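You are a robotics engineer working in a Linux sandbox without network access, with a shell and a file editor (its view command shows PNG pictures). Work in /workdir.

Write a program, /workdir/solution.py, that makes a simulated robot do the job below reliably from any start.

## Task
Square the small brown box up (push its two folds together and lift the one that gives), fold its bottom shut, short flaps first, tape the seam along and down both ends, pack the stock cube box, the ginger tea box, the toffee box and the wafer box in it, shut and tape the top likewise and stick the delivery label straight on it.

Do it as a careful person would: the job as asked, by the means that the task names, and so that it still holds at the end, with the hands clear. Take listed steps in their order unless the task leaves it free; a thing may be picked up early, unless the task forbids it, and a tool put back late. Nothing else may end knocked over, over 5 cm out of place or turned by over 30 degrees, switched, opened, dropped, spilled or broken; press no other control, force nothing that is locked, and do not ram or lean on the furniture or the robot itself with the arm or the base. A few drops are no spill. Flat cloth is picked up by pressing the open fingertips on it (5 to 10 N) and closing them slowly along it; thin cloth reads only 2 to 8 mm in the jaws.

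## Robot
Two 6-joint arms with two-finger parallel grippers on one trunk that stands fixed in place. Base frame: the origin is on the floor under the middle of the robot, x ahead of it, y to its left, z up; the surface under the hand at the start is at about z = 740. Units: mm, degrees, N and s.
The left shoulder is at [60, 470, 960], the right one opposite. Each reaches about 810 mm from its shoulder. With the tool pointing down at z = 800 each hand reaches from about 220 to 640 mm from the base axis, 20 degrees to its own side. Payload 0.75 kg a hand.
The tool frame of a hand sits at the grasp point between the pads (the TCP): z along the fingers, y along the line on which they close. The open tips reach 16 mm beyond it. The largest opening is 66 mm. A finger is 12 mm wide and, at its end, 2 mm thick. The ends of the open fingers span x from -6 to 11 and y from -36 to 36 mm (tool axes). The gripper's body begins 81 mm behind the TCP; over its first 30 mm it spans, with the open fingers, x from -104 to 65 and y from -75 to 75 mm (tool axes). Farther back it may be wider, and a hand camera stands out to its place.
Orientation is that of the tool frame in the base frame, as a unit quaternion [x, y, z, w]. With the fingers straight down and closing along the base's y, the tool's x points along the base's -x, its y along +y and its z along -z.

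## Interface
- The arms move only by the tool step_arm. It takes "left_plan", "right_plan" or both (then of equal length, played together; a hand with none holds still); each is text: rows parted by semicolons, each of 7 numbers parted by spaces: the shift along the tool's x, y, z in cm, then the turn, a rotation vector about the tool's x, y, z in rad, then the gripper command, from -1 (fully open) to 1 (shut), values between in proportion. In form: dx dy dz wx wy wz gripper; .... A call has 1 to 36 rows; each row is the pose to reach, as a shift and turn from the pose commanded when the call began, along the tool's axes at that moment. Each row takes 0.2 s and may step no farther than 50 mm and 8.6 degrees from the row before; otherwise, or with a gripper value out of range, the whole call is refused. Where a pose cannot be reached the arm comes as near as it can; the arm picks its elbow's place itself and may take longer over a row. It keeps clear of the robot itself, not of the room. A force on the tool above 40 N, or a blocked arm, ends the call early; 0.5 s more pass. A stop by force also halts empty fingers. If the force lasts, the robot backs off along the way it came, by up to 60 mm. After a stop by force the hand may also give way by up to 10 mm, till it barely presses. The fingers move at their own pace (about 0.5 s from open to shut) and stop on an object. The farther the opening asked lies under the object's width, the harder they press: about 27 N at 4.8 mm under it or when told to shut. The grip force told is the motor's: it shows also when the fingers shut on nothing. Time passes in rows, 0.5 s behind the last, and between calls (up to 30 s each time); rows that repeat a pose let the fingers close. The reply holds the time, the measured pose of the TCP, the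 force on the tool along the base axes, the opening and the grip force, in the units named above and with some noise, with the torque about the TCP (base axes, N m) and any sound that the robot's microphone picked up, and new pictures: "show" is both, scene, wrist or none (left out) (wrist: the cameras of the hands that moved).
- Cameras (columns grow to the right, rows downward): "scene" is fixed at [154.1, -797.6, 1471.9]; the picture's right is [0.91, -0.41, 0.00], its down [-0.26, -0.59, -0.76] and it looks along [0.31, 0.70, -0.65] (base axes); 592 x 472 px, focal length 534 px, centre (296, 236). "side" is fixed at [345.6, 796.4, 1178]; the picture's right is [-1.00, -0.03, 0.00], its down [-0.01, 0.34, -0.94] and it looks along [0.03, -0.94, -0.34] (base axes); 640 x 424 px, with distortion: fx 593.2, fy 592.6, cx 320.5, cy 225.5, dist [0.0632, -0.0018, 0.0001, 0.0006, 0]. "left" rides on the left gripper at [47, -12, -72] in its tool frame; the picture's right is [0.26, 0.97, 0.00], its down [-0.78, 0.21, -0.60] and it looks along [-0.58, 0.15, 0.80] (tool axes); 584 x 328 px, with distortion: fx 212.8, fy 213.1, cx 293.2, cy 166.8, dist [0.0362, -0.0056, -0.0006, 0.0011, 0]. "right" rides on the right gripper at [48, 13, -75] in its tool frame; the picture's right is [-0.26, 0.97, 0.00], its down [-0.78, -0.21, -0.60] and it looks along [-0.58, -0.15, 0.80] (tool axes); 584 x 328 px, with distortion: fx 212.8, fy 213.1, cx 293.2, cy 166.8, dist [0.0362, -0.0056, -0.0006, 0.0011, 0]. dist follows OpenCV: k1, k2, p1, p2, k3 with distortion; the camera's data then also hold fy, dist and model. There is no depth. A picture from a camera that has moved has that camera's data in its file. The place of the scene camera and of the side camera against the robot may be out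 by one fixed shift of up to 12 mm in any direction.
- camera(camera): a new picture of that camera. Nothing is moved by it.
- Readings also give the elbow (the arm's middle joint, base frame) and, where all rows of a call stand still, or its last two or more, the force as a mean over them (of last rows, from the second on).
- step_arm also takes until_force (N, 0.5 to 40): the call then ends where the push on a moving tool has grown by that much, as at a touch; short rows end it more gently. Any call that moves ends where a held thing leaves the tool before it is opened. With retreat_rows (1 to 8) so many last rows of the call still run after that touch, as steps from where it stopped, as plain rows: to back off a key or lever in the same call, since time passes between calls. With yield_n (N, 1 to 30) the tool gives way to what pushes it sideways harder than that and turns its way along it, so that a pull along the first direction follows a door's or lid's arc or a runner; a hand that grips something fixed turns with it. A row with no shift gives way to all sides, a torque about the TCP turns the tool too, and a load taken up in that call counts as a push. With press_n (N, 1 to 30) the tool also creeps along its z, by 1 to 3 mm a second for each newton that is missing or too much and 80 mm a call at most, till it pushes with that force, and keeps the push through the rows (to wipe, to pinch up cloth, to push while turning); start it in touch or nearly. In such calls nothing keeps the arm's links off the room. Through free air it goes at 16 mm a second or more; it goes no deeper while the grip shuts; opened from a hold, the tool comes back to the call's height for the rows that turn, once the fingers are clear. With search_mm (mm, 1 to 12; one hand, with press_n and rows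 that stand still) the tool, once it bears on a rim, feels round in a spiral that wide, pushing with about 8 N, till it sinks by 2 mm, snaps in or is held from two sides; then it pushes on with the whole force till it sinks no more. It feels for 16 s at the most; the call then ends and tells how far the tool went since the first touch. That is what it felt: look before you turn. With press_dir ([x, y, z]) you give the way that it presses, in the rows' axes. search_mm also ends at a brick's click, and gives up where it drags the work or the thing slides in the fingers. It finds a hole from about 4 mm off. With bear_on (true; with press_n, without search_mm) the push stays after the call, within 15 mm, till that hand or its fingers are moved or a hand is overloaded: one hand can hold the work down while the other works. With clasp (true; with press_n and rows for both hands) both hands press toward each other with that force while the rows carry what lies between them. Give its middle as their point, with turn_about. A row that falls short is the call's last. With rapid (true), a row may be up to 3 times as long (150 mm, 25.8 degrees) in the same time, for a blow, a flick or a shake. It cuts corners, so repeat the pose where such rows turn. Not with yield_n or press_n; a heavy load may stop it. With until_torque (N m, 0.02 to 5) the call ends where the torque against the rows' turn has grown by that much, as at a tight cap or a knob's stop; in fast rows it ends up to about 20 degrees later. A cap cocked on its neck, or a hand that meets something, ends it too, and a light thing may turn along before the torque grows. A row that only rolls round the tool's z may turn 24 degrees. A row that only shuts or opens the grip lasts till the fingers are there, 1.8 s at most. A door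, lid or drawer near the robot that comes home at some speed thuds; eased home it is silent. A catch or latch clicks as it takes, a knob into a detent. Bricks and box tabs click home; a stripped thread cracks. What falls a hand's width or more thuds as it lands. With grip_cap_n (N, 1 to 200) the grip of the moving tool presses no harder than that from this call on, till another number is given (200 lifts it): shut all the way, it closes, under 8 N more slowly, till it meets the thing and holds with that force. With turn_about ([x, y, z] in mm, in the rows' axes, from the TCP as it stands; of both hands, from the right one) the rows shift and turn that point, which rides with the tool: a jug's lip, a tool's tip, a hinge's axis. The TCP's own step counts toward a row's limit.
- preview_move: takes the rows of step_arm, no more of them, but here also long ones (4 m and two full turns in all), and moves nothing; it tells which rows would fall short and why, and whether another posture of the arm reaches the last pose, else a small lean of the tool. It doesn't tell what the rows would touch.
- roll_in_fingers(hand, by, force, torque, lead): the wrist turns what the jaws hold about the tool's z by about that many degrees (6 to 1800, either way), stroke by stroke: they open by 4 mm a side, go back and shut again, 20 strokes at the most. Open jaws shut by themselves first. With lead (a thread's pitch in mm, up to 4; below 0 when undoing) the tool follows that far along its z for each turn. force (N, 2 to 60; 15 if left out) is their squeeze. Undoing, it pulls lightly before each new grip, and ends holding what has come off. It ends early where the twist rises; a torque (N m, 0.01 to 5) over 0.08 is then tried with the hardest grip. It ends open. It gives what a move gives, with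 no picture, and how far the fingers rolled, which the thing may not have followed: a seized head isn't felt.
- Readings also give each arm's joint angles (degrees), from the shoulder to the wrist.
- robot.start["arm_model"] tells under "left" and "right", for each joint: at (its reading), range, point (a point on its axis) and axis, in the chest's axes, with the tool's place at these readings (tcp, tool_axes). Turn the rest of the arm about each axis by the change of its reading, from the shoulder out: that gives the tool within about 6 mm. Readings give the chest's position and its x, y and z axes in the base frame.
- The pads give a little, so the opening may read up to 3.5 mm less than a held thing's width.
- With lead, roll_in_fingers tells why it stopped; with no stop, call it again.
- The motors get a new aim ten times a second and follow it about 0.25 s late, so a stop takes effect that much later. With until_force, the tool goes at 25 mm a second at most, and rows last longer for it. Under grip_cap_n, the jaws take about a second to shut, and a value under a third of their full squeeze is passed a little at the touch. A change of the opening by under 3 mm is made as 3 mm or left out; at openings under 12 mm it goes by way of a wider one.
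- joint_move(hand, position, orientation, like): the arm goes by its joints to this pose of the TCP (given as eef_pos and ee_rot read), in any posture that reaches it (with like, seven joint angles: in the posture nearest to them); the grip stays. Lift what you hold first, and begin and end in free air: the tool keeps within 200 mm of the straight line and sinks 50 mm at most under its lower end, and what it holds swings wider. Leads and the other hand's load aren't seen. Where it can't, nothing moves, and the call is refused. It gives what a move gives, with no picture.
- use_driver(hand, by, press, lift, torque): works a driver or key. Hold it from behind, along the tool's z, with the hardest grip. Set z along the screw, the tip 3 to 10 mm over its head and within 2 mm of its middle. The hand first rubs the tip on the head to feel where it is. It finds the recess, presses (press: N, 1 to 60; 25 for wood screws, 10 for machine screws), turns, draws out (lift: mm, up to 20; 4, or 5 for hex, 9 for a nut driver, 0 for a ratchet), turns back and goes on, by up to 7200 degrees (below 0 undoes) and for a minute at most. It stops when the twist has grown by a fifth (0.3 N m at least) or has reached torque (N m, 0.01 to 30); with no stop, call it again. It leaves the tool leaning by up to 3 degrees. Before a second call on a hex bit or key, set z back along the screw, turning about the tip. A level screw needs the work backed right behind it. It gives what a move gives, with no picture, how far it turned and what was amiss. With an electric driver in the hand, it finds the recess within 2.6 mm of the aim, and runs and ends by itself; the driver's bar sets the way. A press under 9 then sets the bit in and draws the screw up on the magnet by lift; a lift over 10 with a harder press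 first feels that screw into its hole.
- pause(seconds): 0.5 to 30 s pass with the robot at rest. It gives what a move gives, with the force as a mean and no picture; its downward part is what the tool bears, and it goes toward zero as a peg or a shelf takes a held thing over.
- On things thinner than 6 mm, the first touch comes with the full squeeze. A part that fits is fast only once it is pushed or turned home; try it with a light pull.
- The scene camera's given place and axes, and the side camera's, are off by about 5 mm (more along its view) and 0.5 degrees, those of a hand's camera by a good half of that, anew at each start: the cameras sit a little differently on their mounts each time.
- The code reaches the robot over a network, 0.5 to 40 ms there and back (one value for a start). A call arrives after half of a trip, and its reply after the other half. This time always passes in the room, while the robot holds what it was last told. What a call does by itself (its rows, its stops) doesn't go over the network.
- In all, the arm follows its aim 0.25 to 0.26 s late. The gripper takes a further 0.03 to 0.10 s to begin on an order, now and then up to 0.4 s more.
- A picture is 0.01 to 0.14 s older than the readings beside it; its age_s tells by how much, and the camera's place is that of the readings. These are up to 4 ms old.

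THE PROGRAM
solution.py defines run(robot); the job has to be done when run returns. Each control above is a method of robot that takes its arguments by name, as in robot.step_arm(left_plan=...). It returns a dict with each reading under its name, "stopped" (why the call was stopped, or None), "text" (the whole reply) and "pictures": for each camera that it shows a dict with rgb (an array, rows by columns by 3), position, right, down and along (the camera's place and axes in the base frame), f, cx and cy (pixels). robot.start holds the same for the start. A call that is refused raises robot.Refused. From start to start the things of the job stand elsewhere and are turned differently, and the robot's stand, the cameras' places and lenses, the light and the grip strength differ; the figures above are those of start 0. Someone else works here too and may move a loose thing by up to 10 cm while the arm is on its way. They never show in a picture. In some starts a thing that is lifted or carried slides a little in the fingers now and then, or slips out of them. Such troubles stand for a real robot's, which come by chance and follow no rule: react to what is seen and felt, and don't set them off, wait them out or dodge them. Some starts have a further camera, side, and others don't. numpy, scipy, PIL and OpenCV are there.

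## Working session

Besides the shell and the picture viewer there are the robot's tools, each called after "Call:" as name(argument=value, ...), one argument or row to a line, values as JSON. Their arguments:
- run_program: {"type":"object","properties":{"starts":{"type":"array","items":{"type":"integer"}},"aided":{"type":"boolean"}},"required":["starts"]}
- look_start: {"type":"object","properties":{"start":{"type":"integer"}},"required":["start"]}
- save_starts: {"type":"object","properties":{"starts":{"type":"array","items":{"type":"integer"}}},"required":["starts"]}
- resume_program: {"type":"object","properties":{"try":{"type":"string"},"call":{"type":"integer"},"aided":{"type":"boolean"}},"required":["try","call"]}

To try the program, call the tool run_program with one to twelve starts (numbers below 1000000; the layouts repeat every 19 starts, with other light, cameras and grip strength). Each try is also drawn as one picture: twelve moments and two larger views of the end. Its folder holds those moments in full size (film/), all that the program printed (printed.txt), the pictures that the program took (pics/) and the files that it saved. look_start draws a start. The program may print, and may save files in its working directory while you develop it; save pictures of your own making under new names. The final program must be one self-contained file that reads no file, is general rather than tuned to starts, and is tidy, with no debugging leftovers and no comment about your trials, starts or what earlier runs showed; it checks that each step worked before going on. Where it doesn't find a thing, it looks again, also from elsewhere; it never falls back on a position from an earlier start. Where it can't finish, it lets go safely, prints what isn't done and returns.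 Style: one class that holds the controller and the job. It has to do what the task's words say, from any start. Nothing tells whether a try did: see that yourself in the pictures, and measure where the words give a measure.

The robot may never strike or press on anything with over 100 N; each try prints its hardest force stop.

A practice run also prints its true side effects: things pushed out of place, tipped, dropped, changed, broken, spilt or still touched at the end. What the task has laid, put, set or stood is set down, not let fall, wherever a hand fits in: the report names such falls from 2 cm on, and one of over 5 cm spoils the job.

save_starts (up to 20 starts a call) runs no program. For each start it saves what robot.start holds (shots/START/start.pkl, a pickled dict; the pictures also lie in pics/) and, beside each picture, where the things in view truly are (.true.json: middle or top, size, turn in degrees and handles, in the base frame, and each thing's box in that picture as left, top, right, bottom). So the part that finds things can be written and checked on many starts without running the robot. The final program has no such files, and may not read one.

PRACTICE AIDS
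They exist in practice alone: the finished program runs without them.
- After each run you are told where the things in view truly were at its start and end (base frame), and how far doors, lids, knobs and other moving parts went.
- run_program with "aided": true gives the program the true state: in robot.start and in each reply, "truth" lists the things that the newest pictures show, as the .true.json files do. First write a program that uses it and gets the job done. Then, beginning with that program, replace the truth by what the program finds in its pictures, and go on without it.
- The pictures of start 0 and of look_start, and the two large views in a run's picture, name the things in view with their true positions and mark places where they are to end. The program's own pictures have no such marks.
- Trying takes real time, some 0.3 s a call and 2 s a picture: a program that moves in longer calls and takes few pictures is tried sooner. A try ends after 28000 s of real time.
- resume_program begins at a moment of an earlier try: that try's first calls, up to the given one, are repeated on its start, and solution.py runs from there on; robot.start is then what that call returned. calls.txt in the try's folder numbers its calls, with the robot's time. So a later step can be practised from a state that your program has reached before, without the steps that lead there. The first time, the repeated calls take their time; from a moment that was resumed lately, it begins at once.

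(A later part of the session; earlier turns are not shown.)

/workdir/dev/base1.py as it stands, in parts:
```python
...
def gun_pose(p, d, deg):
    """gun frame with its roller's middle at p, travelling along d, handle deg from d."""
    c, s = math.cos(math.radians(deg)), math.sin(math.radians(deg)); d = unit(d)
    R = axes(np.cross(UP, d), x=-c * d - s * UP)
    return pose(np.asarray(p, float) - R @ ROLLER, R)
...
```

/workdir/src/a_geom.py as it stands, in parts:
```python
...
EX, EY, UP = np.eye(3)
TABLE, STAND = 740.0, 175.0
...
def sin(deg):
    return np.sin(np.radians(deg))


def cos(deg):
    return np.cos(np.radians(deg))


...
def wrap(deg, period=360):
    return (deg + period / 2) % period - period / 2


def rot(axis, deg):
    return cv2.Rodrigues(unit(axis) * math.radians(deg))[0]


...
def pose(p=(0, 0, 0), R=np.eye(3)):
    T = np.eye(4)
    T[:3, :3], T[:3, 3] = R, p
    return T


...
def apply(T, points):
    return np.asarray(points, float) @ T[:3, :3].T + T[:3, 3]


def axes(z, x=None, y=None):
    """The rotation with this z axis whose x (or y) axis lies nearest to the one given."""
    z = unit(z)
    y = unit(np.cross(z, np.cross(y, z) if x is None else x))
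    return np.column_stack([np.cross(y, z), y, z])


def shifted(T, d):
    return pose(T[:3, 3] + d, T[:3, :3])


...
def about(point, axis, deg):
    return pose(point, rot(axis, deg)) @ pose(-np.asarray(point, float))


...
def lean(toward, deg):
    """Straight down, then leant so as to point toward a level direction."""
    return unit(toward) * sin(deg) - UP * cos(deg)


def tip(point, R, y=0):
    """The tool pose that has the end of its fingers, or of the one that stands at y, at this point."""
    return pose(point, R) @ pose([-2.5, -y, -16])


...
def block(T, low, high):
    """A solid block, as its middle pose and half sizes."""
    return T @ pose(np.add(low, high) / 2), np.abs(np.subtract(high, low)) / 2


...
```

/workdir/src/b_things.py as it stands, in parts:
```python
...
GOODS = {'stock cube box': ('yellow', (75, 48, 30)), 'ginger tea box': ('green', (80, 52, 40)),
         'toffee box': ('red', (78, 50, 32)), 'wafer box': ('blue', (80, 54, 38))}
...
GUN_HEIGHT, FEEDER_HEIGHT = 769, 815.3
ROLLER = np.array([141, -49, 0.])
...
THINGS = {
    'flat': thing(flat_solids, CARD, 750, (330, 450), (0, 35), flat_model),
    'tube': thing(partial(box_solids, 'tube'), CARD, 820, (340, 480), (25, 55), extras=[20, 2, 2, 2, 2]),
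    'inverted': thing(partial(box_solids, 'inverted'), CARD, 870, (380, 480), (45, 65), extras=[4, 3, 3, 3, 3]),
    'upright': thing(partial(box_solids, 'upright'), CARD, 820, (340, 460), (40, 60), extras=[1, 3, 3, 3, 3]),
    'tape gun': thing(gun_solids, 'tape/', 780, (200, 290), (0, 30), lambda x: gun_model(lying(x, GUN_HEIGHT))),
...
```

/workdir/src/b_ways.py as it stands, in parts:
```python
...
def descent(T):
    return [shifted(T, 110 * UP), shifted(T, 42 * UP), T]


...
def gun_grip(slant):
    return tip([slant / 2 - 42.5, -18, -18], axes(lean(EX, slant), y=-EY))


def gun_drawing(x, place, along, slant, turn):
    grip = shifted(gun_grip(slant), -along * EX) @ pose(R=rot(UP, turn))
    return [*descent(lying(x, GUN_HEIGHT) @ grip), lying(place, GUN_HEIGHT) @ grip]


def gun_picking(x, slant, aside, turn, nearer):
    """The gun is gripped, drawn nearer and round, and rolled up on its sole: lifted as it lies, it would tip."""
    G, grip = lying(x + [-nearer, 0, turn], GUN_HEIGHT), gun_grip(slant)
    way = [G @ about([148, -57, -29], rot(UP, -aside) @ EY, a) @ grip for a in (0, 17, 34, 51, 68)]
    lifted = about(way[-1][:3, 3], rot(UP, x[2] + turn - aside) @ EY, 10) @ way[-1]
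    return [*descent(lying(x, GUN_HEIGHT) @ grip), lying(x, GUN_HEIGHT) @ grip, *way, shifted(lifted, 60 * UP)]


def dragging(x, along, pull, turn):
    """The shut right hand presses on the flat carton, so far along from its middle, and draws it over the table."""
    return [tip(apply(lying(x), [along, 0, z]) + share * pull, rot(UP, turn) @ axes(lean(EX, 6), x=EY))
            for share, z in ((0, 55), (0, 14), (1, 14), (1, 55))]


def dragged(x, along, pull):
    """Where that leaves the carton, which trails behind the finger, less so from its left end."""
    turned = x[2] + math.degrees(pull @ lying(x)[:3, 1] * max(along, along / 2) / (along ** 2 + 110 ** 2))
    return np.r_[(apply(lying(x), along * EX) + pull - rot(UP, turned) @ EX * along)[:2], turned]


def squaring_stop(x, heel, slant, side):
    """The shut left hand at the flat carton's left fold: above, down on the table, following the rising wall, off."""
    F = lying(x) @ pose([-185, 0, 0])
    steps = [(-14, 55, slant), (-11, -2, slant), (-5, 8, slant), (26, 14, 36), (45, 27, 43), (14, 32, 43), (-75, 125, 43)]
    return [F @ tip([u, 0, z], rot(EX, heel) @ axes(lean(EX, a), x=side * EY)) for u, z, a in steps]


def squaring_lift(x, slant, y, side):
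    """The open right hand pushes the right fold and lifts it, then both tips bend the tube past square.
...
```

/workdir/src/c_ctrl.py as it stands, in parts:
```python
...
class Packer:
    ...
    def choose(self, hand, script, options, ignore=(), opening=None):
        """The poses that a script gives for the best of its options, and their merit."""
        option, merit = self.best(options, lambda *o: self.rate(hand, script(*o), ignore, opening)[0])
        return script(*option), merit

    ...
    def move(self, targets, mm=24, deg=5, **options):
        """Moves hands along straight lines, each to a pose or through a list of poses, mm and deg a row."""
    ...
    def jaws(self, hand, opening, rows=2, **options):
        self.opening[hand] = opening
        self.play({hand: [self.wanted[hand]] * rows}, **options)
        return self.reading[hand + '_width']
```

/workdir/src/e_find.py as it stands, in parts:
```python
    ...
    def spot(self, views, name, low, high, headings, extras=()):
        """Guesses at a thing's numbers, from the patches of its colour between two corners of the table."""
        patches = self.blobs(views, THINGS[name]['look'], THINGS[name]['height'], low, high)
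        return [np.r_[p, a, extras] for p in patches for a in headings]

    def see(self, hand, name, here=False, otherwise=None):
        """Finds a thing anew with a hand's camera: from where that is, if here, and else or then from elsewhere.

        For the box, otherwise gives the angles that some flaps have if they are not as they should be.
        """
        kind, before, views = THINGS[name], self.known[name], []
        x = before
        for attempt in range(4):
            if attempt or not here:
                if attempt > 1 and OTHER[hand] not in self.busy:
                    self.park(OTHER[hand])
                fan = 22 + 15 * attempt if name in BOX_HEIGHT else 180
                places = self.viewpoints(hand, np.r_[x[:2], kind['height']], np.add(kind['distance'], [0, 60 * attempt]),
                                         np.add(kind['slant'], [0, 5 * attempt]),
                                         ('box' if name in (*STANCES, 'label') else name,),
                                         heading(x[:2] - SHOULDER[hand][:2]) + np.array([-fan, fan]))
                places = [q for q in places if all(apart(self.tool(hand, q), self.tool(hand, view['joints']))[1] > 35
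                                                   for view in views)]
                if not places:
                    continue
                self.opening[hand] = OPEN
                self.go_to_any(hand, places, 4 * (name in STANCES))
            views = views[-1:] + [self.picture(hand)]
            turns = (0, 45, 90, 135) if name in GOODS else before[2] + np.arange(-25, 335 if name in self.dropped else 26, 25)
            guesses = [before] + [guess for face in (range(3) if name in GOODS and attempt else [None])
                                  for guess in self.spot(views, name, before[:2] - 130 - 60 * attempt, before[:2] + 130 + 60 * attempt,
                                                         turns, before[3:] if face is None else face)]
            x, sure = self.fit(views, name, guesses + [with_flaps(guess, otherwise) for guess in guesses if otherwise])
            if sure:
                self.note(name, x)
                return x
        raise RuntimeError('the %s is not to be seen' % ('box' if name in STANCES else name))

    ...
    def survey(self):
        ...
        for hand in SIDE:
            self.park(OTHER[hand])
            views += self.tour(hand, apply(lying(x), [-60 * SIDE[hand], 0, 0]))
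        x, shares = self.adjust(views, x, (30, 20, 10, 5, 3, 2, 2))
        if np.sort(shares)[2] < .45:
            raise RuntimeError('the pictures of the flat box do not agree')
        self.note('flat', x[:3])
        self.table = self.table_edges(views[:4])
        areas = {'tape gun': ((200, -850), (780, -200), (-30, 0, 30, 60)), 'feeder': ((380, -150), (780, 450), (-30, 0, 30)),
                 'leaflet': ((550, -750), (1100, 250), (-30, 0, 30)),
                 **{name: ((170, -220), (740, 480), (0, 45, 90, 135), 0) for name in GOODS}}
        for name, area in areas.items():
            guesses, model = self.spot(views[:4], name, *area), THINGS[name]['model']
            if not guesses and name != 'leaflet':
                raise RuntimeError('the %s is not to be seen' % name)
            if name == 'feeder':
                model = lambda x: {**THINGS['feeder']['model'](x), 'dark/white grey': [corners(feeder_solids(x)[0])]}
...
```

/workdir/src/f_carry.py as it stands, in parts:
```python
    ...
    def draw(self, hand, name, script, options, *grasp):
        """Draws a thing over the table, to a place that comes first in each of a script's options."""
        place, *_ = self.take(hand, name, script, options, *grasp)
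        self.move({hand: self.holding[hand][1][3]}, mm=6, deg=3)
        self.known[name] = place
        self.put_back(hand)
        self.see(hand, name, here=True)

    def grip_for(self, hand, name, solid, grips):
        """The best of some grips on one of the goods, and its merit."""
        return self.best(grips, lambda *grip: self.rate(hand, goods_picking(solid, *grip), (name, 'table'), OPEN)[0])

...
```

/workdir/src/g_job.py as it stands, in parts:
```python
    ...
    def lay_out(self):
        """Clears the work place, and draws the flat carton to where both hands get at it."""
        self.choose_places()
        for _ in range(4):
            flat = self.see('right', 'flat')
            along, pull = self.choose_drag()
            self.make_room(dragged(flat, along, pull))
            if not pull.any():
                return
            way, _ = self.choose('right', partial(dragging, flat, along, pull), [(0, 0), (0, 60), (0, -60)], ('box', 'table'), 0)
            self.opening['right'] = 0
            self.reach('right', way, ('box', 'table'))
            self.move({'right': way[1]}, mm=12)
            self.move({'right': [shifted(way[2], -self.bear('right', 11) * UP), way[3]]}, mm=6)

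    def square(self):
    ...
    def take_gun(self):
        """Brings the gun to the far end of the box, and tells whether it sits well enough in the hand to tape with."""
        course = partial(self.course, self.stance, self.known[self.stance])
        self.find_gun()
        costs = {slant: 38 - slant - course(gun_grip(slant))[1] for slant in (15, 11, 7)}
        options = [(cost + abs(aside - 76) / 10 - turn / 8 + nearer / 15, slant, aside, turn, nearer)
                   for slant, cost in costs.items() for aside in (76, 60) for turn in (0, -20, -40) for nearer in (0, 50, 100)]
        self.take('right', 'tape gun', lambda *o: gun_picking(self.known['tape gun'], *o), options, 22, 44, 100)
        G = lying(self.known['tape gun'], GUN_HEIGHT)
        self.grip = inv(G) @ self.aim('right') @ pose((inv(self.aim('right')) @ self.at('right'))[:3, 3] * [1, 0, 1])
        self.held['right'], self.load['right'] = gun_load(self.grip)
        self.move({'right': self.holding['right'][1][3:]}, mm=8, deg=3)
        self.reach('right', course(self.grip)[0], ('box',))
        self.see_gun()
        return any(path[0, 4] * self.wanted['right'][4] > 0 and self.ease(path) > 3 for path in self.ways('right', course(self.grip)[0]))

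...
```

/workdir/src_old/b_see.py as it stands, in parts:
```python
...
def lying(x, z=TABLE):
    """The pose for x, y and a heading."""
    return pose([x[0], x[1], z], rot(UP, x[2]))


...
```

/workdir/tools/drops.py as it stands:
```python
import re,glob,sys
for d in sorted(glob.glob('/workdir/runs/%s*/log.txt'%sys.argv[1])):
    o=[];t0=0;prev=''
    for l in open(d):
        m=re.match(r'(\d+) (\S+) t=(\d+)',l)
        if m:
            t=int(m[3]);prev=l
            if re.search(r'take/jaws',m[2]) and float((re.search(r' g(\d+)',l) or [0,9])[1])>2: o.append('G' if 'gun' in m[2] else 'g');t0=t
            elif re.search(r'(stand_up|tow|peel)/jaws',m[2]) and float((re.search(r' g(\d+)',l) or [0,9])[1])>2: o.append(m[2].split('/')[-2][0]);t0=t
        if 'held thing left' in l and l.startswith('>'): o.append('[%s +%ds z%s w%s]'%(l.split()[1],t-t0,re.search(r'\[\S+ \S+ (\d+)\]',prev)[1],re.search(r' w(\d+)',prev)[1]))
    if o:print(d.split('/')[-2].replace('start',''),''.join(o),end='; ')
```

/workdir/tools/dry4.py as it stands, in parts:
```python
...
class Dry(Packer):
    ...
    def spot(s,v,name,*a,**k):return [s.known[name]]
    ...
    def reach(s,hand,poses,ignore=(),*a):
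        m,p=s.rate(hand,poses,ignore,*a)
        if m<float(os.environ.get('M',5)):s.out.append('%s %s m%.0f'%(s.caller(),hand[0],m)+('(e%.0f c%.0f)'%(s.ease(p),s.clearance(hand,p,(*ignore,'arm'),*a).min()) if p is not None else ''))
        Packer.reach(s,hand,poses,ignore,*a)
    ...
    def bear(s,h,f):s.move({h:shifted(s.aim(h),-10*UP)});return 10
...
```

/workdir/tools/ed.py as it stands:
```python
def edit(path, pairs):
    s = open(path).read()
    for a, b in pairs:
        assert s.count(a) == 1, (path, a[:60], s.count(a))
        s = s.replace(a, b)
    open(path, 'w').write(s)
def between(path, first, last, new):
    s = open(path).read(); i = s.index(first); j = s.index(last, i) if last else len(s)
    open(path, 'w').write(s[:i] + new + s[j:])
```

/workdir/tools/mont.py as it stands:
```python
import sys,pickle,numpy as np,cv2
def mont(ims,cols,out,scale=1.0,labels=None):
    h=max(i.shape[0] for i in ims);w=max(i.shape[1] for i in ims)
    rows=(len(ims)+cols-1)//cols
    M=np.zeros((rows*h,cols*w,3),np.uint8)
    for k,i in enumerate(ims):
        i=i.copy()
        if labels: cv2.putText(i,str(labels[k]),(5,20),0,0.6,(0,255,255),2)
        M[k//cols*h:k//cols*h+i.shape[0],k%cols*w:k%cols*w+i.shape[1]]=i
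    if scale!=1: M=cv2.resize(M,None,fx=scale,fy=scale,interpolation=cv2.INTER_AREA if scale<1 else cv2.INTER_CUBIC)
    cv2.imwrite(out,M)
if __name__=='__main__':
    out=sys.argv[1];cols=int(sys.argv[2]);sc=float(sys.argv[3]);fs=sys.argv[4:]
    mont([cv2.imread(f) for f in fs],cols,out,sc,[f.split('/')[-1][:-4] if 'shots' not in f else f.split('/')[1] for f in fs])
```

```bash
cd /workdir && ./lg 081_start60 128 145 'fit |HUE|settle' | cut -c1-170; echo; ./lg 081_start68 0 999 'fit |HUE|settle' | grep -E "red t|tape gun|TROUBLE|turn_over" | grep -v "roll" | sed -E 's/ e\[[^]]*\]//g; s/ F\[[^]]*\]//g' | cut -c1-130 | head -60
```

```text
128 reach/travel:1010 R [532 -278 1163] e[1 2 -7] F[5 0 -4] w21.7 red t [531 -253 1195] y43 t65
129 reach/travel:1010 R [473 -300 1144] e[1 2 -6] F[5 0 -3] w21.7 red t [482 -298 1102] y99 t94
130 reach/travel:1010 R [471 -293 1166] e[1 0 -4] F[-4 -1 -5] w21.7 red t [481 -288 1124] y99 t97
131 reach/travel:1010 R [593 -278 1009] e[-1 -1 -5] F[-5 0 -3] w21.7 red t [580 -258 973] y139 t93
133 reach/travel:1010 R [488 -328 1177] e[0 3 -7] F[3 2 -4] w21.7 red t [506 -329 1138] y73 t105
134 reach/travel:1010 R [490 -309 1118] e[0 0 -3] F[-4 1 -5] w21.7 red t [478 -275 1098] y111 t76
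135 reach/travel:1010 R [478 -440 1125] e[-1 1 -2] F[-4 2 -4] w21.7 red t [492 -439 1166] y-15 t94
136 reach/travel:1010 R [450 -529 970] e[48 59 83] F[0 0 -1]
> 136 heard: thud
> 136 stopped in row 11 (right hand): the held thing left the tool
137 travel/anchor:988 L [329 -97 933] e[6 -6 38] F[1 0 18]
138 travel/anchor:988 R [451 -529 970] e[0 0 0] F[0 0 -2]
TROUBLE 138 shut and tape its bottom RuntimeError('a move was stopped in row 11 (right hand): the held thing left the tool
MARK T139 call 139
140 let_go:2069 L [323 -58 1003] e[0 0 0] F[3 -4 -1] bbf 52 fbf 52 ftf 2 lbf 87 rbf 87 small [377 -52 866] y145 t90
141 let_go/jaws:2063 R [451 -529 970] e[0 0 0] F[0 0 0] g0
142 go_to_any/travel:997 L [301 450 1090] e[1 0 0] F[4 2 2] red t [404 -290 769] y-120 t0
143 go_to_any/travel:997 R [299 -450 1091] e[-1 0 1] F[3 0 3]
144 go_to_any/travel:997 R [169 -261 1082] e[-1 0 2] F[1 2 2]

SAW tape gun [346 -498 2] error [0 -2 -1]
SAW tape gun [345 -499 2] error [-1 -3 -1]
151 take/jaws:1310 R [298 -520 766] w21.7 g34 red t [346 -498 769] y4 t0
152 find_gun/draw:1345 R [329 -519 766] w21.7 red t [377 -497 769] y3 t0
SAW tape gun [377 -500 2] error [-1 -4 0]
SAW tape gun [380 -497 1] error [2 -1 -1]
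167 tape/take_gun:1879 R [357 -592 884] w21.8 red t [402 -577 893] y14 t78
168 reach/travel:1010 R [409 -424 1186] w21.8 red t [370 -407 1206] y155 t86
169 reach/travel:1010 R [466 -318 1122] w21.8 red t [454 -313 1082] y116 t85
170 reach/travel:1010 R [578 -267 1127] w21.8 red t [556 -247 1094] y136 t93
171 reach/travel:1010 R [598 -288 1011] w21.8 red t [575 -272 978] y145 t90
190 reach/travel:1010 R [458 -257 1181] w21.8 red t [459 -261 1141] y64 t101
191 reach/travel:1010 R [566 -427 1171] w21.8 red t [548 -383 1178] y101 t77
192 reach/travel:1010 R [475 -592 968] w21.8 red t [504 -581 1001] y1 t66
TROUBLE 195 shut and tape its bottom RuntimeError('a move was stopped in row 5 (right hand): the held thing left the tool
198 go_to_any/travel:997 L [300 451 1092] red t [451 -255 767] y31 t176
199 go_to_any/travel:997 R [300 -450 1090] red t [449 -252 768] y31 t174
202 go_to_any/travel:997 R [480 -274 950] red t [447 -252 767] y30 t176
225 turn_over:1612 L [364 -88 850] R [334 -291 846]
227 turn_over:1615 L [373 -96 845] R [338 -281 843] small [364 -109 866] y171 t90
228 turn_over:1615 L [383 -97 964] R [361 -284 961] small [372 -109 940] y-11 t90
229 turn_over:1615 L [371 -97 843] R [352 -283 846] w65.7 small [379 -111 821] y-8 t90
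230 turn_over:1615 L [375 -98 828] R [353 -283 826] red t [486 -285 768] y68 t174
231 turn_over:1615 L [367 -63 862] R [342 -317 865]
TROUBLE 243 pack 1 of the goods RuntimeError('the box is not to be seen') ['pack:1705', 'see:2181', 'see:1206']
TROUBLE 256 pack 1 of the goods RuntimeError('the box is not to be seen') ['pack:1705', 'see:2181', 'see:1206']
TROUBLE 269 pack 1 of the goods RuntimeError('the box is not to be seen') ['pack:1705', 'see:2181', 'see:1206']
TROUBLE 282 pack 1 of the goods RuntimeError('the box is not to be seen') ['pack:1705', 'see:2181', 'see:1206']
TROUBLE 295 pack 1 of the goods RuntimeError('the box is not to be seen') ['pack:1705', 'see:2181', 'see:1206']
```

```bash
cd /workdir && cat src/b_things.py | sed -n 1,100p; grep -n "JOINT_LOW\|JOINT_HIGH" src/a_geom.py; python3 tools/drops.py 06 07 08 2>&1 | cut -c1-200 | tail -32
```

```text
# ------------------------------------------------------------------ the things
# A thing is known by a vector x that begins with its place on the table and its heading.
# Its model is a dict from looks (see evidence) to convex shapes, each given by its corners.

CARD = 'card tape/yellow green red blue'
GOODS = {'stock cube box': ('yellow', (75, 48, 30)), 'ginger tea box': ('green', (80, 52, 40)),
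         'toffee box': ('red', (78, 50, 32)), 'wafer box': ('blue', (80, 54, 38))}
GOODS_LOAD = np.array([0, 0, 0, .8])
FACES = ([0, 1, 2], [0, 2, 1], [1, 2, 0])
GUN_HEIGHT, FEEDER_HEIGHT = 769, 815.3
ROLLER = np.array([141, -49, 0.])


def flat_model(x):
    """The flat carton about its middle: x from its left fold to its right one, y toward its top flaps."""
    sheets = [(-184, 7, -35, 12, 124), (-33, 12.5, 183, 12.5, 128), (-184, 1, 34, 1, 128), (36, 1, 184, 4, 124)]
    shapes = [apply(lying(x), [(u, s * half, z) for u, z in ((left, low), (right, high)) for s in (1, -1)])
              for left, low, right, high, half in sheets]
    return {CARD: shapes + [corners(block(lying(x), [-183, -123, 4], [183, 123, 7]))]}


def flat_solids(x):
    return [block(lying(x), [-185, -128, 0], [185, 128, 13])]


def goods_solids(name, x):
    """One of the goods; x[3] tells on which face it lies."""
    half = np.array(GOODS[name][1])[FACES[round(x[3])]] / 2
    return [(lying(x, TABLE + half[2]), half)]


def goods_look(name):
    others = [colour for colour, _ in GOODS.values() if colour != GOODS[name][0]]
    return GOODS[name][0] + '/white ' + ' '.join(others)


def gun_arc(radius, z, angles=range(0, 360, 15)):
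    return [(36 + radius * cos(a), 10 + radius * sin(a), z) for a in angles]


def gun_model(G):
    """The tape gun: x from its handle to its roller, z along the axis of the roll."""
    handle = [(x, -18 + s * y, t * z) for x in (-152.5, -23) for y, z in ((11, 11), (7, 16)) for s in (1, -1) for t in (1, -1)]
    return {'tape red/card white': [apply(G, gun_arc(54.3, -24) + gun_arc(54.3, 24))],
            'red/white': [apply(G, gun_arc(37.5, 25)), apply(G, handle)]}


# The edges of roll, core, plate and neck that show to the camera of a hand that holds the gun.
GUN_EDGES = np.vstack([gun_arc(54.3, 24, range(110, 260, 3)), gun_arc(37.9, 24, range(110, 260, 3)),
                       gun_arc(54.3, -24, range(182, 226, 2)), np.linspace([-30, -35.8, -25.6], [8, -35.8, -25.6], 16),
                       np.linspace([-38, 22.2, -25.6], [-24, 22.2, -25.6], 8),
                       np.linspace([-23.3, -28, -25.6], [-23.3, -8, -25.6], 16)])


def gun_load(grip):
    """Balls that cover the gun, and where its weight acts, in the frame of a tool that holds it."""
    balls = np.array([(35, 11, 0, 58), (95, -25, 0, 36), (135, -42, 0, 32), (-70, -18, 0, 22), (-105, -18, 0, 22),
                      (-138, -18, 0, 22)], float)
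    return np.column_stack([apply(inv(grip), balls[:, :3]), balls[:, 3]]), np.r_[inv(grip)[:3, 3], 4.5]


def gun_solids(x):
    G = lying(x, GUN_HEIGHT)
    roll = [block(G @ pose([36, 10, 0], rot(UP, a)), [-50, -27, -29], [50, 27, 29]) for a in (0, 60, 120)]
    return roll + [block(G, [-154, -30, -29], [-20, -6, 16]), block(G, [80, -62, -29], [154, 10, 27])]


def label_solid(L):
    return block(L, [-57, -38, 0], [57, 38, 0])


def feeder_solids(x):
    return [block(lying(x, FEEDER_HEIGHT), [-33, -60, -75], [85, 60, -1]), label_solid(lying(x, FEEDER_HEIGHT))]


def leaflet_solids(x, depth=150):
    return [block(lying(x) @ pose(R=rot(EY, 25)), [0, -212, 0], [depth, 212, 300])]


def thing(solids, look, height, distance, slant, model=None, extras=()):
    """How to see a thing: at what height to aim, from how far, how slanted, and the spread of its further numbers."""
    return dict(solids=solids, look=look, height=height, distance=distance, slant=slant, spread=[40, 40, 20, *extras],
                model=model or (lambda x: {look: [corners(solid) for solid in solids(x)]}))


THINGS = {
    'flat': thing(flat_solids, CARD, 750, (330, 450), (0, 35), flat_model),
    'tube': thing(partial(box_solids, 'tube'), CARD, 820, (340, 480), (25, 55), extras=[20, 2, 2, 2, 2]),
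    'inverted': thing(partial(box_solids, 'inverted'), CARD, 870, (380, 480), (45, 65), extras=[4, 3, 3, 3, 3]),
    'upright': thing(partial(box_solids, 'upright'), CARD, 820, (340, 460), (40, 60), extras=[1, 3, 3, 3, 3]),
    'tape gun': thing(gun_solids, 'tape/', 780, (200, 290), (0, 30), lambda x: gun_model(lying(x, GUN_HEIGHT))),
    'feeder': thing(feeder_solids, 'white/', FEEDER_HEIGHT, (180, 280), (0, 40),
                    lambda x: {'white/': [corners(feeder_solids(x)[1])]}),
    'label': thing(lambda x: [label_solid(lying(x, BOX_HEIGHT['upright'] + TOP + 1))], 'white/', 846, (190, 290), (0, 45)),
    'leaflet': thing(leaflet_solids, 'white/', 800, (400, 500), (20, 60),
                     lambda x: {'white/card tape grey': [corners(leaflet_solids(x, 0)[0])]}),
    **{name: thing(partial(goods_solids, name), goods_look(name), 765, (190, 290), (0, 30), extras=[.01])
       for name in GOODS}}
STANCES = ('flat', 'tube', 'inverted', 'upright')
133:JOINT_LOW = np.radians([-172, -100, 6, -172, -102, -175])
134:JOINT_HIGH = np.radians([172, 67, 172, 172, 122, 175])
060_21 g; 060_25 gg; 060_27 ggsGGGgggg[384 +11s z798 w20]gggg; 060_30 gsGGG; 060_35 g[56 +3s z852 w29]ggsss; 060_7 sGGG; 061_7 GG; 062_7 GG; 063_13 ggsG; 063_17 gggsGGG; 063_21 gsss; 063_25 gg; 063_27
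```

```bash
cd /workdir && cat tools/full.py | head -30; ls runs/081_start68/*.pk | sed 's/.*\///' | tr '\n' ' ' | cut -c200-700; ./lg 081_start65 0 999 'fit |HUE|settle' | grep -B7 -A32 "TROUBLE" | grep -E "red t|tape gun|TROUBLE|>" | sed -E 's/ e\[[^]]*\]//g; s/ F\[[^]]*\]//g' | cut -c1-120; ./lg 081_start68 192 194 xx | cut -c1-150
```

```text
# full.py cols scale files.pk -> view/a.png
import sys,pickle,numpy as np,cv2,os
sys.path.insert(0,'/workdir/tools')
from mont import mont
cols,sc=int(sys.argv[1]),float(sys.argv[2]);ims=[]
for f in sys.argv[3:]:
    p=pickle.load(open(f,'rb'))['p'];im=p['rgb'][:,:,::-1]
    ims.append(cv2.resize((255*(im/255.)**.8).astype(np.uint8),None,fx=sc,fy=sc,interpolation=cv2.INTER_CUBIC))
mont(ims,cols,'/workdir/view/a.png',labels=[f.split('start')[-1].rsplit('.',1)[0] for f in sys.argv[3:]])
.pk 118.pk 133.pk 141.pk 143.pk 145.pk 149.pk 158.pk 160.pk 164.pk 172.pk 177.pk 183.pk 196.pk 201.pk 203.pk 205.pk 207.pk 209.pk 211.pk 221.pk 233.pk 235.pk 237.pk 240.pk 243.pk 244.pk 248.pk 250.pk 253.pk 256.pk 257.pk 261.pk 263.pk 266.pk 269.pk 270.pk 274.pk 276.pk 279.pk 282.pk 283.pk 287.pk 289.pk 292.pk 295.pk 296.pk 
454 reach/travel:1010 R [491 -652 1435] w21.7 red t [492 -612 1453] y93 t104
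455 reach/travel:1010 R [549 -530 994] w21.7 red t [581 -533 1028] y-4 t69
456 reach/travel:1010 R [413 -606 885] w21.7 red t [459 -600 890] y11 t78
457 put_back/put:1323 R [412 -602 826] red t [489 -499 769] y-36 t0
> 457 stopped in row 6 (right hand): the held thing left the tool
TROUBLE 459 shut and tape the top RuntimeError('a move was stopped in row 6 (right hand): the held thing left the tool
192 reach/travel:1010 R [475 -592 968] e[0 0 -1] F[1 0 -4] w21.8 red t [504 -581 1001] y1 t66
193 reach/travel:1010 R [422 -590 925] e[63 0 38] F[1 -1 2]
> 193 heard: thud
> 193 stopped in row 5 (right hand): the held thing left the tool
194 travel/anchor:988 L [447 -3 1014] e[1 0 1] F[6 -4 0]
```

```bash
cd /workdir && python3 tools/full.py 2 1.3 runs/081_start68/196.pk runs/081_start68/201.pk runs/081_start68/203.pk runs/081_start68/160.pk
```

```text
(no output)
```

View /workdir/view/a.png

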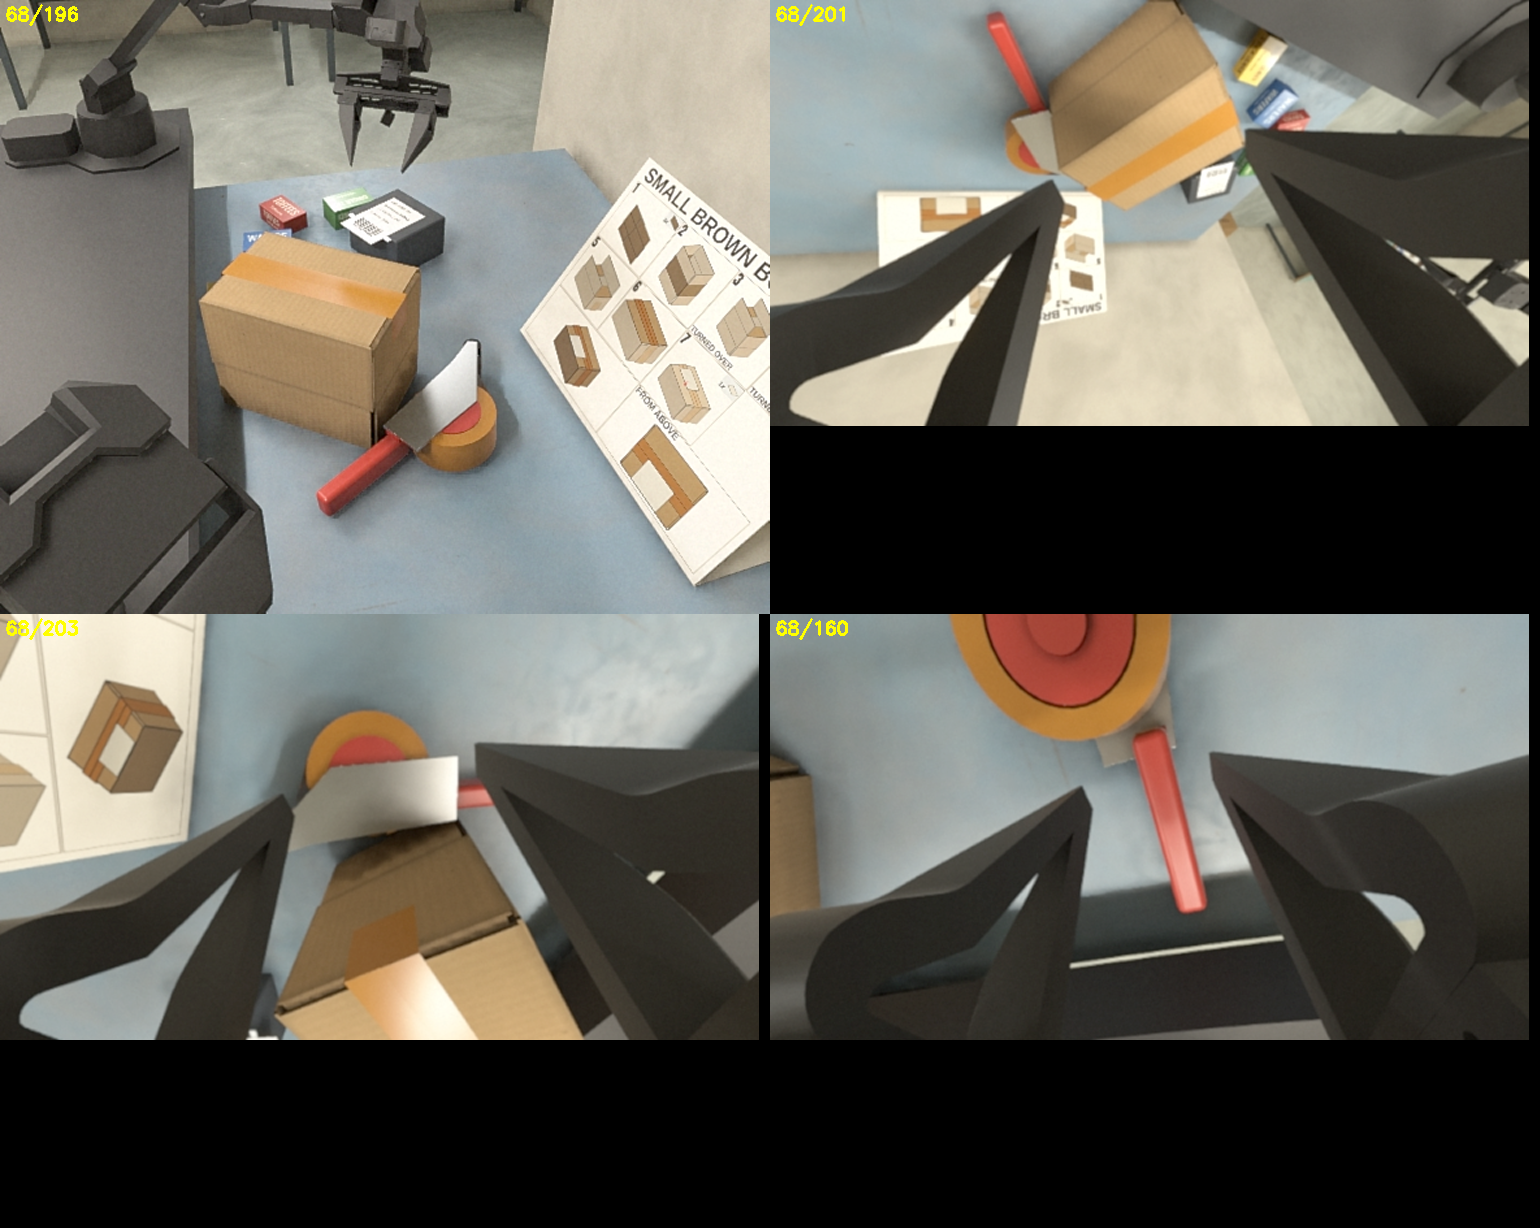

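```bash
cd /workdir && cp -r src /tmp/src081 && cat > /tmp/e.py <<'EOF'
exec(open('/workdir/tools/ed.py').read())
edit('src/b_things.py',[
("GUN_HEIGHT, FEEDER_HEIGHT = 769, 815.3\nROLLER = np.array([141, -49, 0.])","FEEDER_HEIGHT = 815.3\nROLL, ROLLER = np.array([36, 10, 0.]), np.array([141, -49, 0.])"),
('''def gun_arc(radius, z, angles=range(0, 360, 15)):
    return [(36 + radius * cos(a), 10 + radius * sin(a), z) for a in angles]
''','''def gun_pose(x):
    """The frame of the tape gun: x from its handle to its roller, z along its roll's axis. x[3] tells how it rests."""
    over, tipped, height = ((0, 0, 29), (180, 0, 27), (90, 6, 46), (-90, -21, 49))[round(x[3])]
    return lying(x, TABLE + height) @ pose(R=rot(EX, over) @ rot(UP, tipped))


def gun_arc(radius, z, angles=range(0, 360, 15)):
    return [ROLL + (radius * cos(a), radius * sin(a), z) for a in angles]
'''),
('''def gun_model(G):
    """The tape gun: x from its handle to its roller, z along the axis of the roll."""
''','''def gun_model(G, plate=''):
    """Roll, core and handle, and the colours of the plate if that may hide them."""
'''),
("{'tape red/card white': [","{'tape red/card white' + plate: ["),
("            'red/white': [apply(G, gun_arc(37.5, 25)), apply(G, handle)]}","            'red/white' + plate: [apply(G, gun_arc(37.5, -24 if plate else 25)), apply(G, handle)]}"),
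('''    G = lying(x, GUN_HEIGHT)
    roll = [block(G @ pose([36, 10, 0], rot(UP, a))''','''    G = gun_pose(x)
    roll = [block(G @ pose(ROLL, rot(UP, a))'''),
('''def thing(solids, look, height, distance, slant, model=None, extras=()):
    """How to see a thing: at what height to aim, from how far, how slanted, and the spread of its further numbers."""
    return dict(solids=solids, look=look, height=height, distance=distance, slant=slant, spread=[40, 40, 20, *extras],
''','''def thing(solids, look, height, distance, slant, model=None, extras=(), rests=0):
    """How to see a thing: at what height to aim, from how far, how slanted; its further numbers' spread, its ways to rest."""
    return dict(solids=solids, look=look, height=height, distance=distance, slant=slant, spread=[40, 40, 20, *extras], rests=rests,
'''),
("(200, 290), (0, 30), lambda x: gun_model(lying(x, GUN_HEIGHT))),","(200, 290), (0, 30),\n                      lambda x: gun_model(gun_pose(x), ' grey table card' * (round(x[3]) == 1)), [.01], 4),"),
("(190, 290), (0, 30), extras=[.01])","(190, 290), (0, 30), None, [.01], 3)")])
between('src/b_ways.py',"def gun_drawing(","def dragged(",'''def gun_drawing(x, place, along, slant, turn):
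    grip = shifted(gun_grip(slant), -along * EX) @ pose(R=rot(UP, turn))
    return [*descent(gun_pose(x) @ grip), gun_pose(place) @ grip]


def gun_hanging(x, place, along, slant, turn, around):
    """Held lightly by the end of its handle, the gun swings down in the jaws. So it is turned, and laid down nose first."""
    def hand(point, toward, slant, turn):
        return pose(point, rot(UP, toward) @ gun_grip(slant)[:3, :3] @ rot(UP, turn))
    pivot, over = [-40 - along, -18, 0], 180 * round(x[3])
    start = np.r_[apply(gun_pose(x), pivot)[:2], TABLE + 26]
    arc = [apply(gun_pose(place) @ about([154, 0, -29], EY, a), pivot) for a in (80, 70, 58, 45, 30, 15, 0)]
    first, last = (np.r_[p[:2], arc[0][2] + 25] for p in (start, arc[0]))
    return [*descent(hand(start, x[2], slant, turn)), hand(first, x[2], 0, turn),
            hand((first + last) / 2, x[2] + (wrap(place[2] + over - x[2]) + around) / 2, 0, turn),
            *[hand(p, place[2], a, turn + over) for p, a in zip([last, last, *arc], (0, 30, 30, 30, 30, 20, 10, 0, 0))]]


def gun_picking(x, slant, aside, turn, nearer):
    """The gun is gripped, drawn nearer and round, and rolled up on its sole: lifted as it lies, it would tip."""
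    G, grip = gun_pose(x + [-nearer, 0, turn, 0]), gun_grip(slant)
    way = [G @ about([148, -57, -29], rot(UP, -aside) @ EY, a) @ grip for a in (0, 17, 34, 51, 68)]
    lifted = about(way[-1][:3, 3], rot(UP, x[2] + turn - aside) @ EY, 10) @ way[-1]
    return [*descent(gun_pose(x) @ grip), gun_pose(x) @ grip, *way, shifted(lifted, 60 * UP)]


def dragging(point, pull, turn):
    """The shut right hand comes down on a point, goes along and rises."""
    return [tip(point + share * pull + z * UP, rot(UP, turn) @ axes(lean(EX, 6), x=EY))
            for share, z in ((0, 41), (0, 0), (1, 0), (1, 41))]


''')
edit('src/f_carry.py',[('''        self.move({hand: self.holding[hand][1][3]}, mm=6, deg=3)
        self.known[name] = place
''','''        _, way, *grasp = self.holding[hand]
        self.known[name], self.holding[hand] = place, (name, way[:3] + way[-1:], *grasp)
        self.move({hand: way[3:]}, mm=7, deg=3)
'''),
('''    def grip_for(self''','''    def drag(self, name, point, pull, turns, force):
        """Draws a thing over the table by bearing on it with the shut right hand."""
        way, _ = self.choose('right', partial(dragging, point, pull), [(0, turn) for turn in turns], (name, 'table'), 0)
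        self.opening['right'] = 0
        self.reach('right', way, (name, 'table'))
        self.move({'right': way[1]}, mm=12)
        self.move({'right': [shifted(way[2], -(force and self.bear('right', force)) * UP), way[3]]}, mm=6)

    def grip_for(self''')])
edit('src/e_find.py',[('''        kind, before, views = THINGS[name], self.known[name], []
''','''        kind, before, views, fallen = THINGS[name], self.known[name], [], name in self.dropped
'''),
('''        for attempt in range(4):
            if attempt or not here:''','''        for attempt in range(4):
            wider = 60 * attempt + 140 * fallen
            if attempt or not here:'''),
("np.add(kind['distance'], [0, 60 * attempt])","np.add(kind['distance'], [140 * fallen, wider])"),
('''            turns = (0, 45, 90, 135) if name in GOODS else before[2] + np.arange(-25, 335 if name in self.dropped else 26, 25)
            guesses = [before] + [guess for face in (range(3) if name in GOODS and attempt else [None])
                                  for guess in self.spot(views, name, before[:2] - 130 - 60 * attempt, before[:2] + 130 + 60 * attempt,
                                                         turns, before[3:] if face is None else face)]
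''','''            turns = (0, 45, 90, 135) if name in GOODS else before[2] + np.arange(-20, 340 if fallen else 21, 20)
            area = before[:2] + np.array([[-1], [1]]) * (130 + wider + 100 * fallen)
            rests = range(kind['rests'] if attempt or fallen else 0) or [before[3:]]
            guesses = [before] + [guess for rest in rests for guess in self.spot(views, name, *area, turns, rest)]
'''),
('''        return [np.r_[p, a, extras] for p in patches for a in headings]
''','''        guesses = [np.r_[p, a, extras] for p in patches for a in headings]
        return [np.r_[apply(gun_pose(x), -ROLL)[:2], x[2:]] for x in guesses] if name == 'tape gun' else guesses
'''),
("(780, -200), (-30, 0, 30, 60))","(780, -200), (-30, 0, 30, 60), 0)")])
edit('src/g_job.py',[('''            way, _ = self.choose('right', partial(dragging, flat, along, pull), [(0, 0), (0, 60), (0, -60)], ('box', 'table'), 0)
            self.opening['right'] = 0
            self.reach('right', way, ('box', 'table'))
            self.move({'right': way[1]}, mm=12)
            self.move({'right': [shifted(way[2], -self.bear('right', 11) * UP), way[3]]}, mm=6)
''','''            self.drag('box', apply(lying(flat), [along, 0, 14]), pull, (0, 60, -60), 11)
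'''),
("        G = lying(self.known['tape gun'], GUN_HEIGHT)\n","        G = gun_pose(self.known['tape gun'])\n")])
EOF
cat tools/ed.py; python3 /tmp/e.py; grep -n "GUN_HEIGHT\|tape gun" tools/dry4.py dev/dev.py src/*.py | cut -c1-170; grep -n "^def dragged" -B4 src/b_ways.py; sed -n '/^def evidence/,/^def outline/p' src/b_see.py
```

```text
def edit(path, pairs):
    s = open(path).read()
    for a, b in pairs:
        assert s.count(a) == 1, (path, a[:60], s.count(a))
        s = s.replace(a, b)
    open(path, 'w').write(s)
def between(path, first, last, new):
    s = open(path).read(); i = s.index(first); j = s.index(last, i) if last else len(s)
    open(path, 'w').write(s[:i] + new + s[j:])
tools/dry4.py:62:        if np.ndim(o[0]) or (o[:2]!=[15,76] if name=='tape gun' else o[1] or abs(o[0])>24):s.out.append('%s %s%s'%(h[0],name[:3],fmt(np.hstack(o))))
dev/dev.py:4:BOX = 'small brown box'; GUN = 'red tape gun'
dev/dev.py:91:            t = self.truth[{'tape gun': GUN, 'feeder': 'delivery label', 'label': 'delivery label'}.get(name, name)]
src/b_things.py:39:    """The frame of the tape gun: x from its handle to its roller, z along its roll's axis. x[3] tells how it rests."""
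src/b_things.py:98:    'tape gun': thing(gun_solids, 'tape/', 780, (200, 290), (0, 30),
src/e_find.py:23:        return [np.r_[apply(gun_pose(x), -ROLL)[:2], x[2:]] for x in guesses] if name == 'tape gun' else guesses
src/e_find.py:125:        areas = {'tape gun': ((200, -850), (780, -200), (-30, 0, 30, 60), 0), 'feeder': ((380, -150), (780, 450), (-30, 0, 30)),
src/g_job.py:54:        return way, self.rate('right', way, ('box', 'tape gun', *ignore), 22, *gun_load(grip))[0]
src/g_job.py:408:            return self.rate('right', descent(lying(x, GUN_HEIGHT) @ gun_grip(15)), ('tape gun', 'table'), 44)[0]
src/g_job.py:411:            return min(gap(solid, self.obstacles(('tape gun', 'shoulders'))) for solid in gun_solids(x)[2:])
src/g_job.py:412:        x = self.see('right', 'tape gun')
src/g_job.py:413:        if self.gun_home is None or 'tape gun' not in self.dropped and np.abs(x - self.gun_home).max() > 35:
src/g_job.py:417:            x = self.known['tape gun']
src/g_job.py:421:            self.dropped['tape gun'] = 'right'
src/g_job.py:427:            self.draw('right', 'tape gun', lambda *o: gun_drawing(self.known['tape gun'], *o), options, 22, 44, 100)
src/g_job.py:428:        self.dropped.pop('tape gun', None)
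src/g_job.py:437:        self.take('right', 'tape gun', lambda *o: gun_picking(self.known['tape gun'], *o), options, 22, 44, 100)
src/g_job.py:438:        G = gun_pose(self.known['tape gun'])
src/g_job.py:480:            raise RuntimeError('the tape gun keeps slipping')
52-    return [tip(point + share * pull + z * UP, rot(UP, turn) @ axes(lean(EX, 6), x=EY))
53-            for share, z in ((0, 41), (0, 0), (1, 0), (1, 41))]
54-
55-
56:def dragged(x, along, pull):
def evidence(view, look):
    """For each pixel 1, 0 or -1: it has a colour named in look before the slash, after it, or another."""
    if look not in view:
        own, doubtful = (np.isin(view['colours'], [COLOURS.index(name) for name in names.split()])
                         for names in (look + ' hidden').split('/'))
        own = cv2.morphologyEx(own.astype(np.uint8), cv2.MORPH_CLOSE, np.ones((11 if look.startswith('white') else 5,) * 2))
        if look != CARD:
            cv2.fillPoly(own, cv2.findContours(own, cv2.RETR_EXTERNAL, cv2.CHAIN_APPROX_SIMPLE)[0], 1)
        view[look] = np.where(own, 1, doubtful - 1).astype(np.float32)
    return view[look]


def project(view, camera, points):
    seen = (points - camera[:3, 3]) @ camera[:3, :3]
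    return seen[:, :2] / np.maximum(seen[:, 2:], 15) * view['focus'] + view['centre']


def rays(view, pixels):
    """Directions of pixels in the camera's frame."""
    return unit(np.concatenate([(pixels - view['centre']) / view['focus'], np.ones_like(pixels[..., :1])], -1))


def outline(view, pixels, groups):
```

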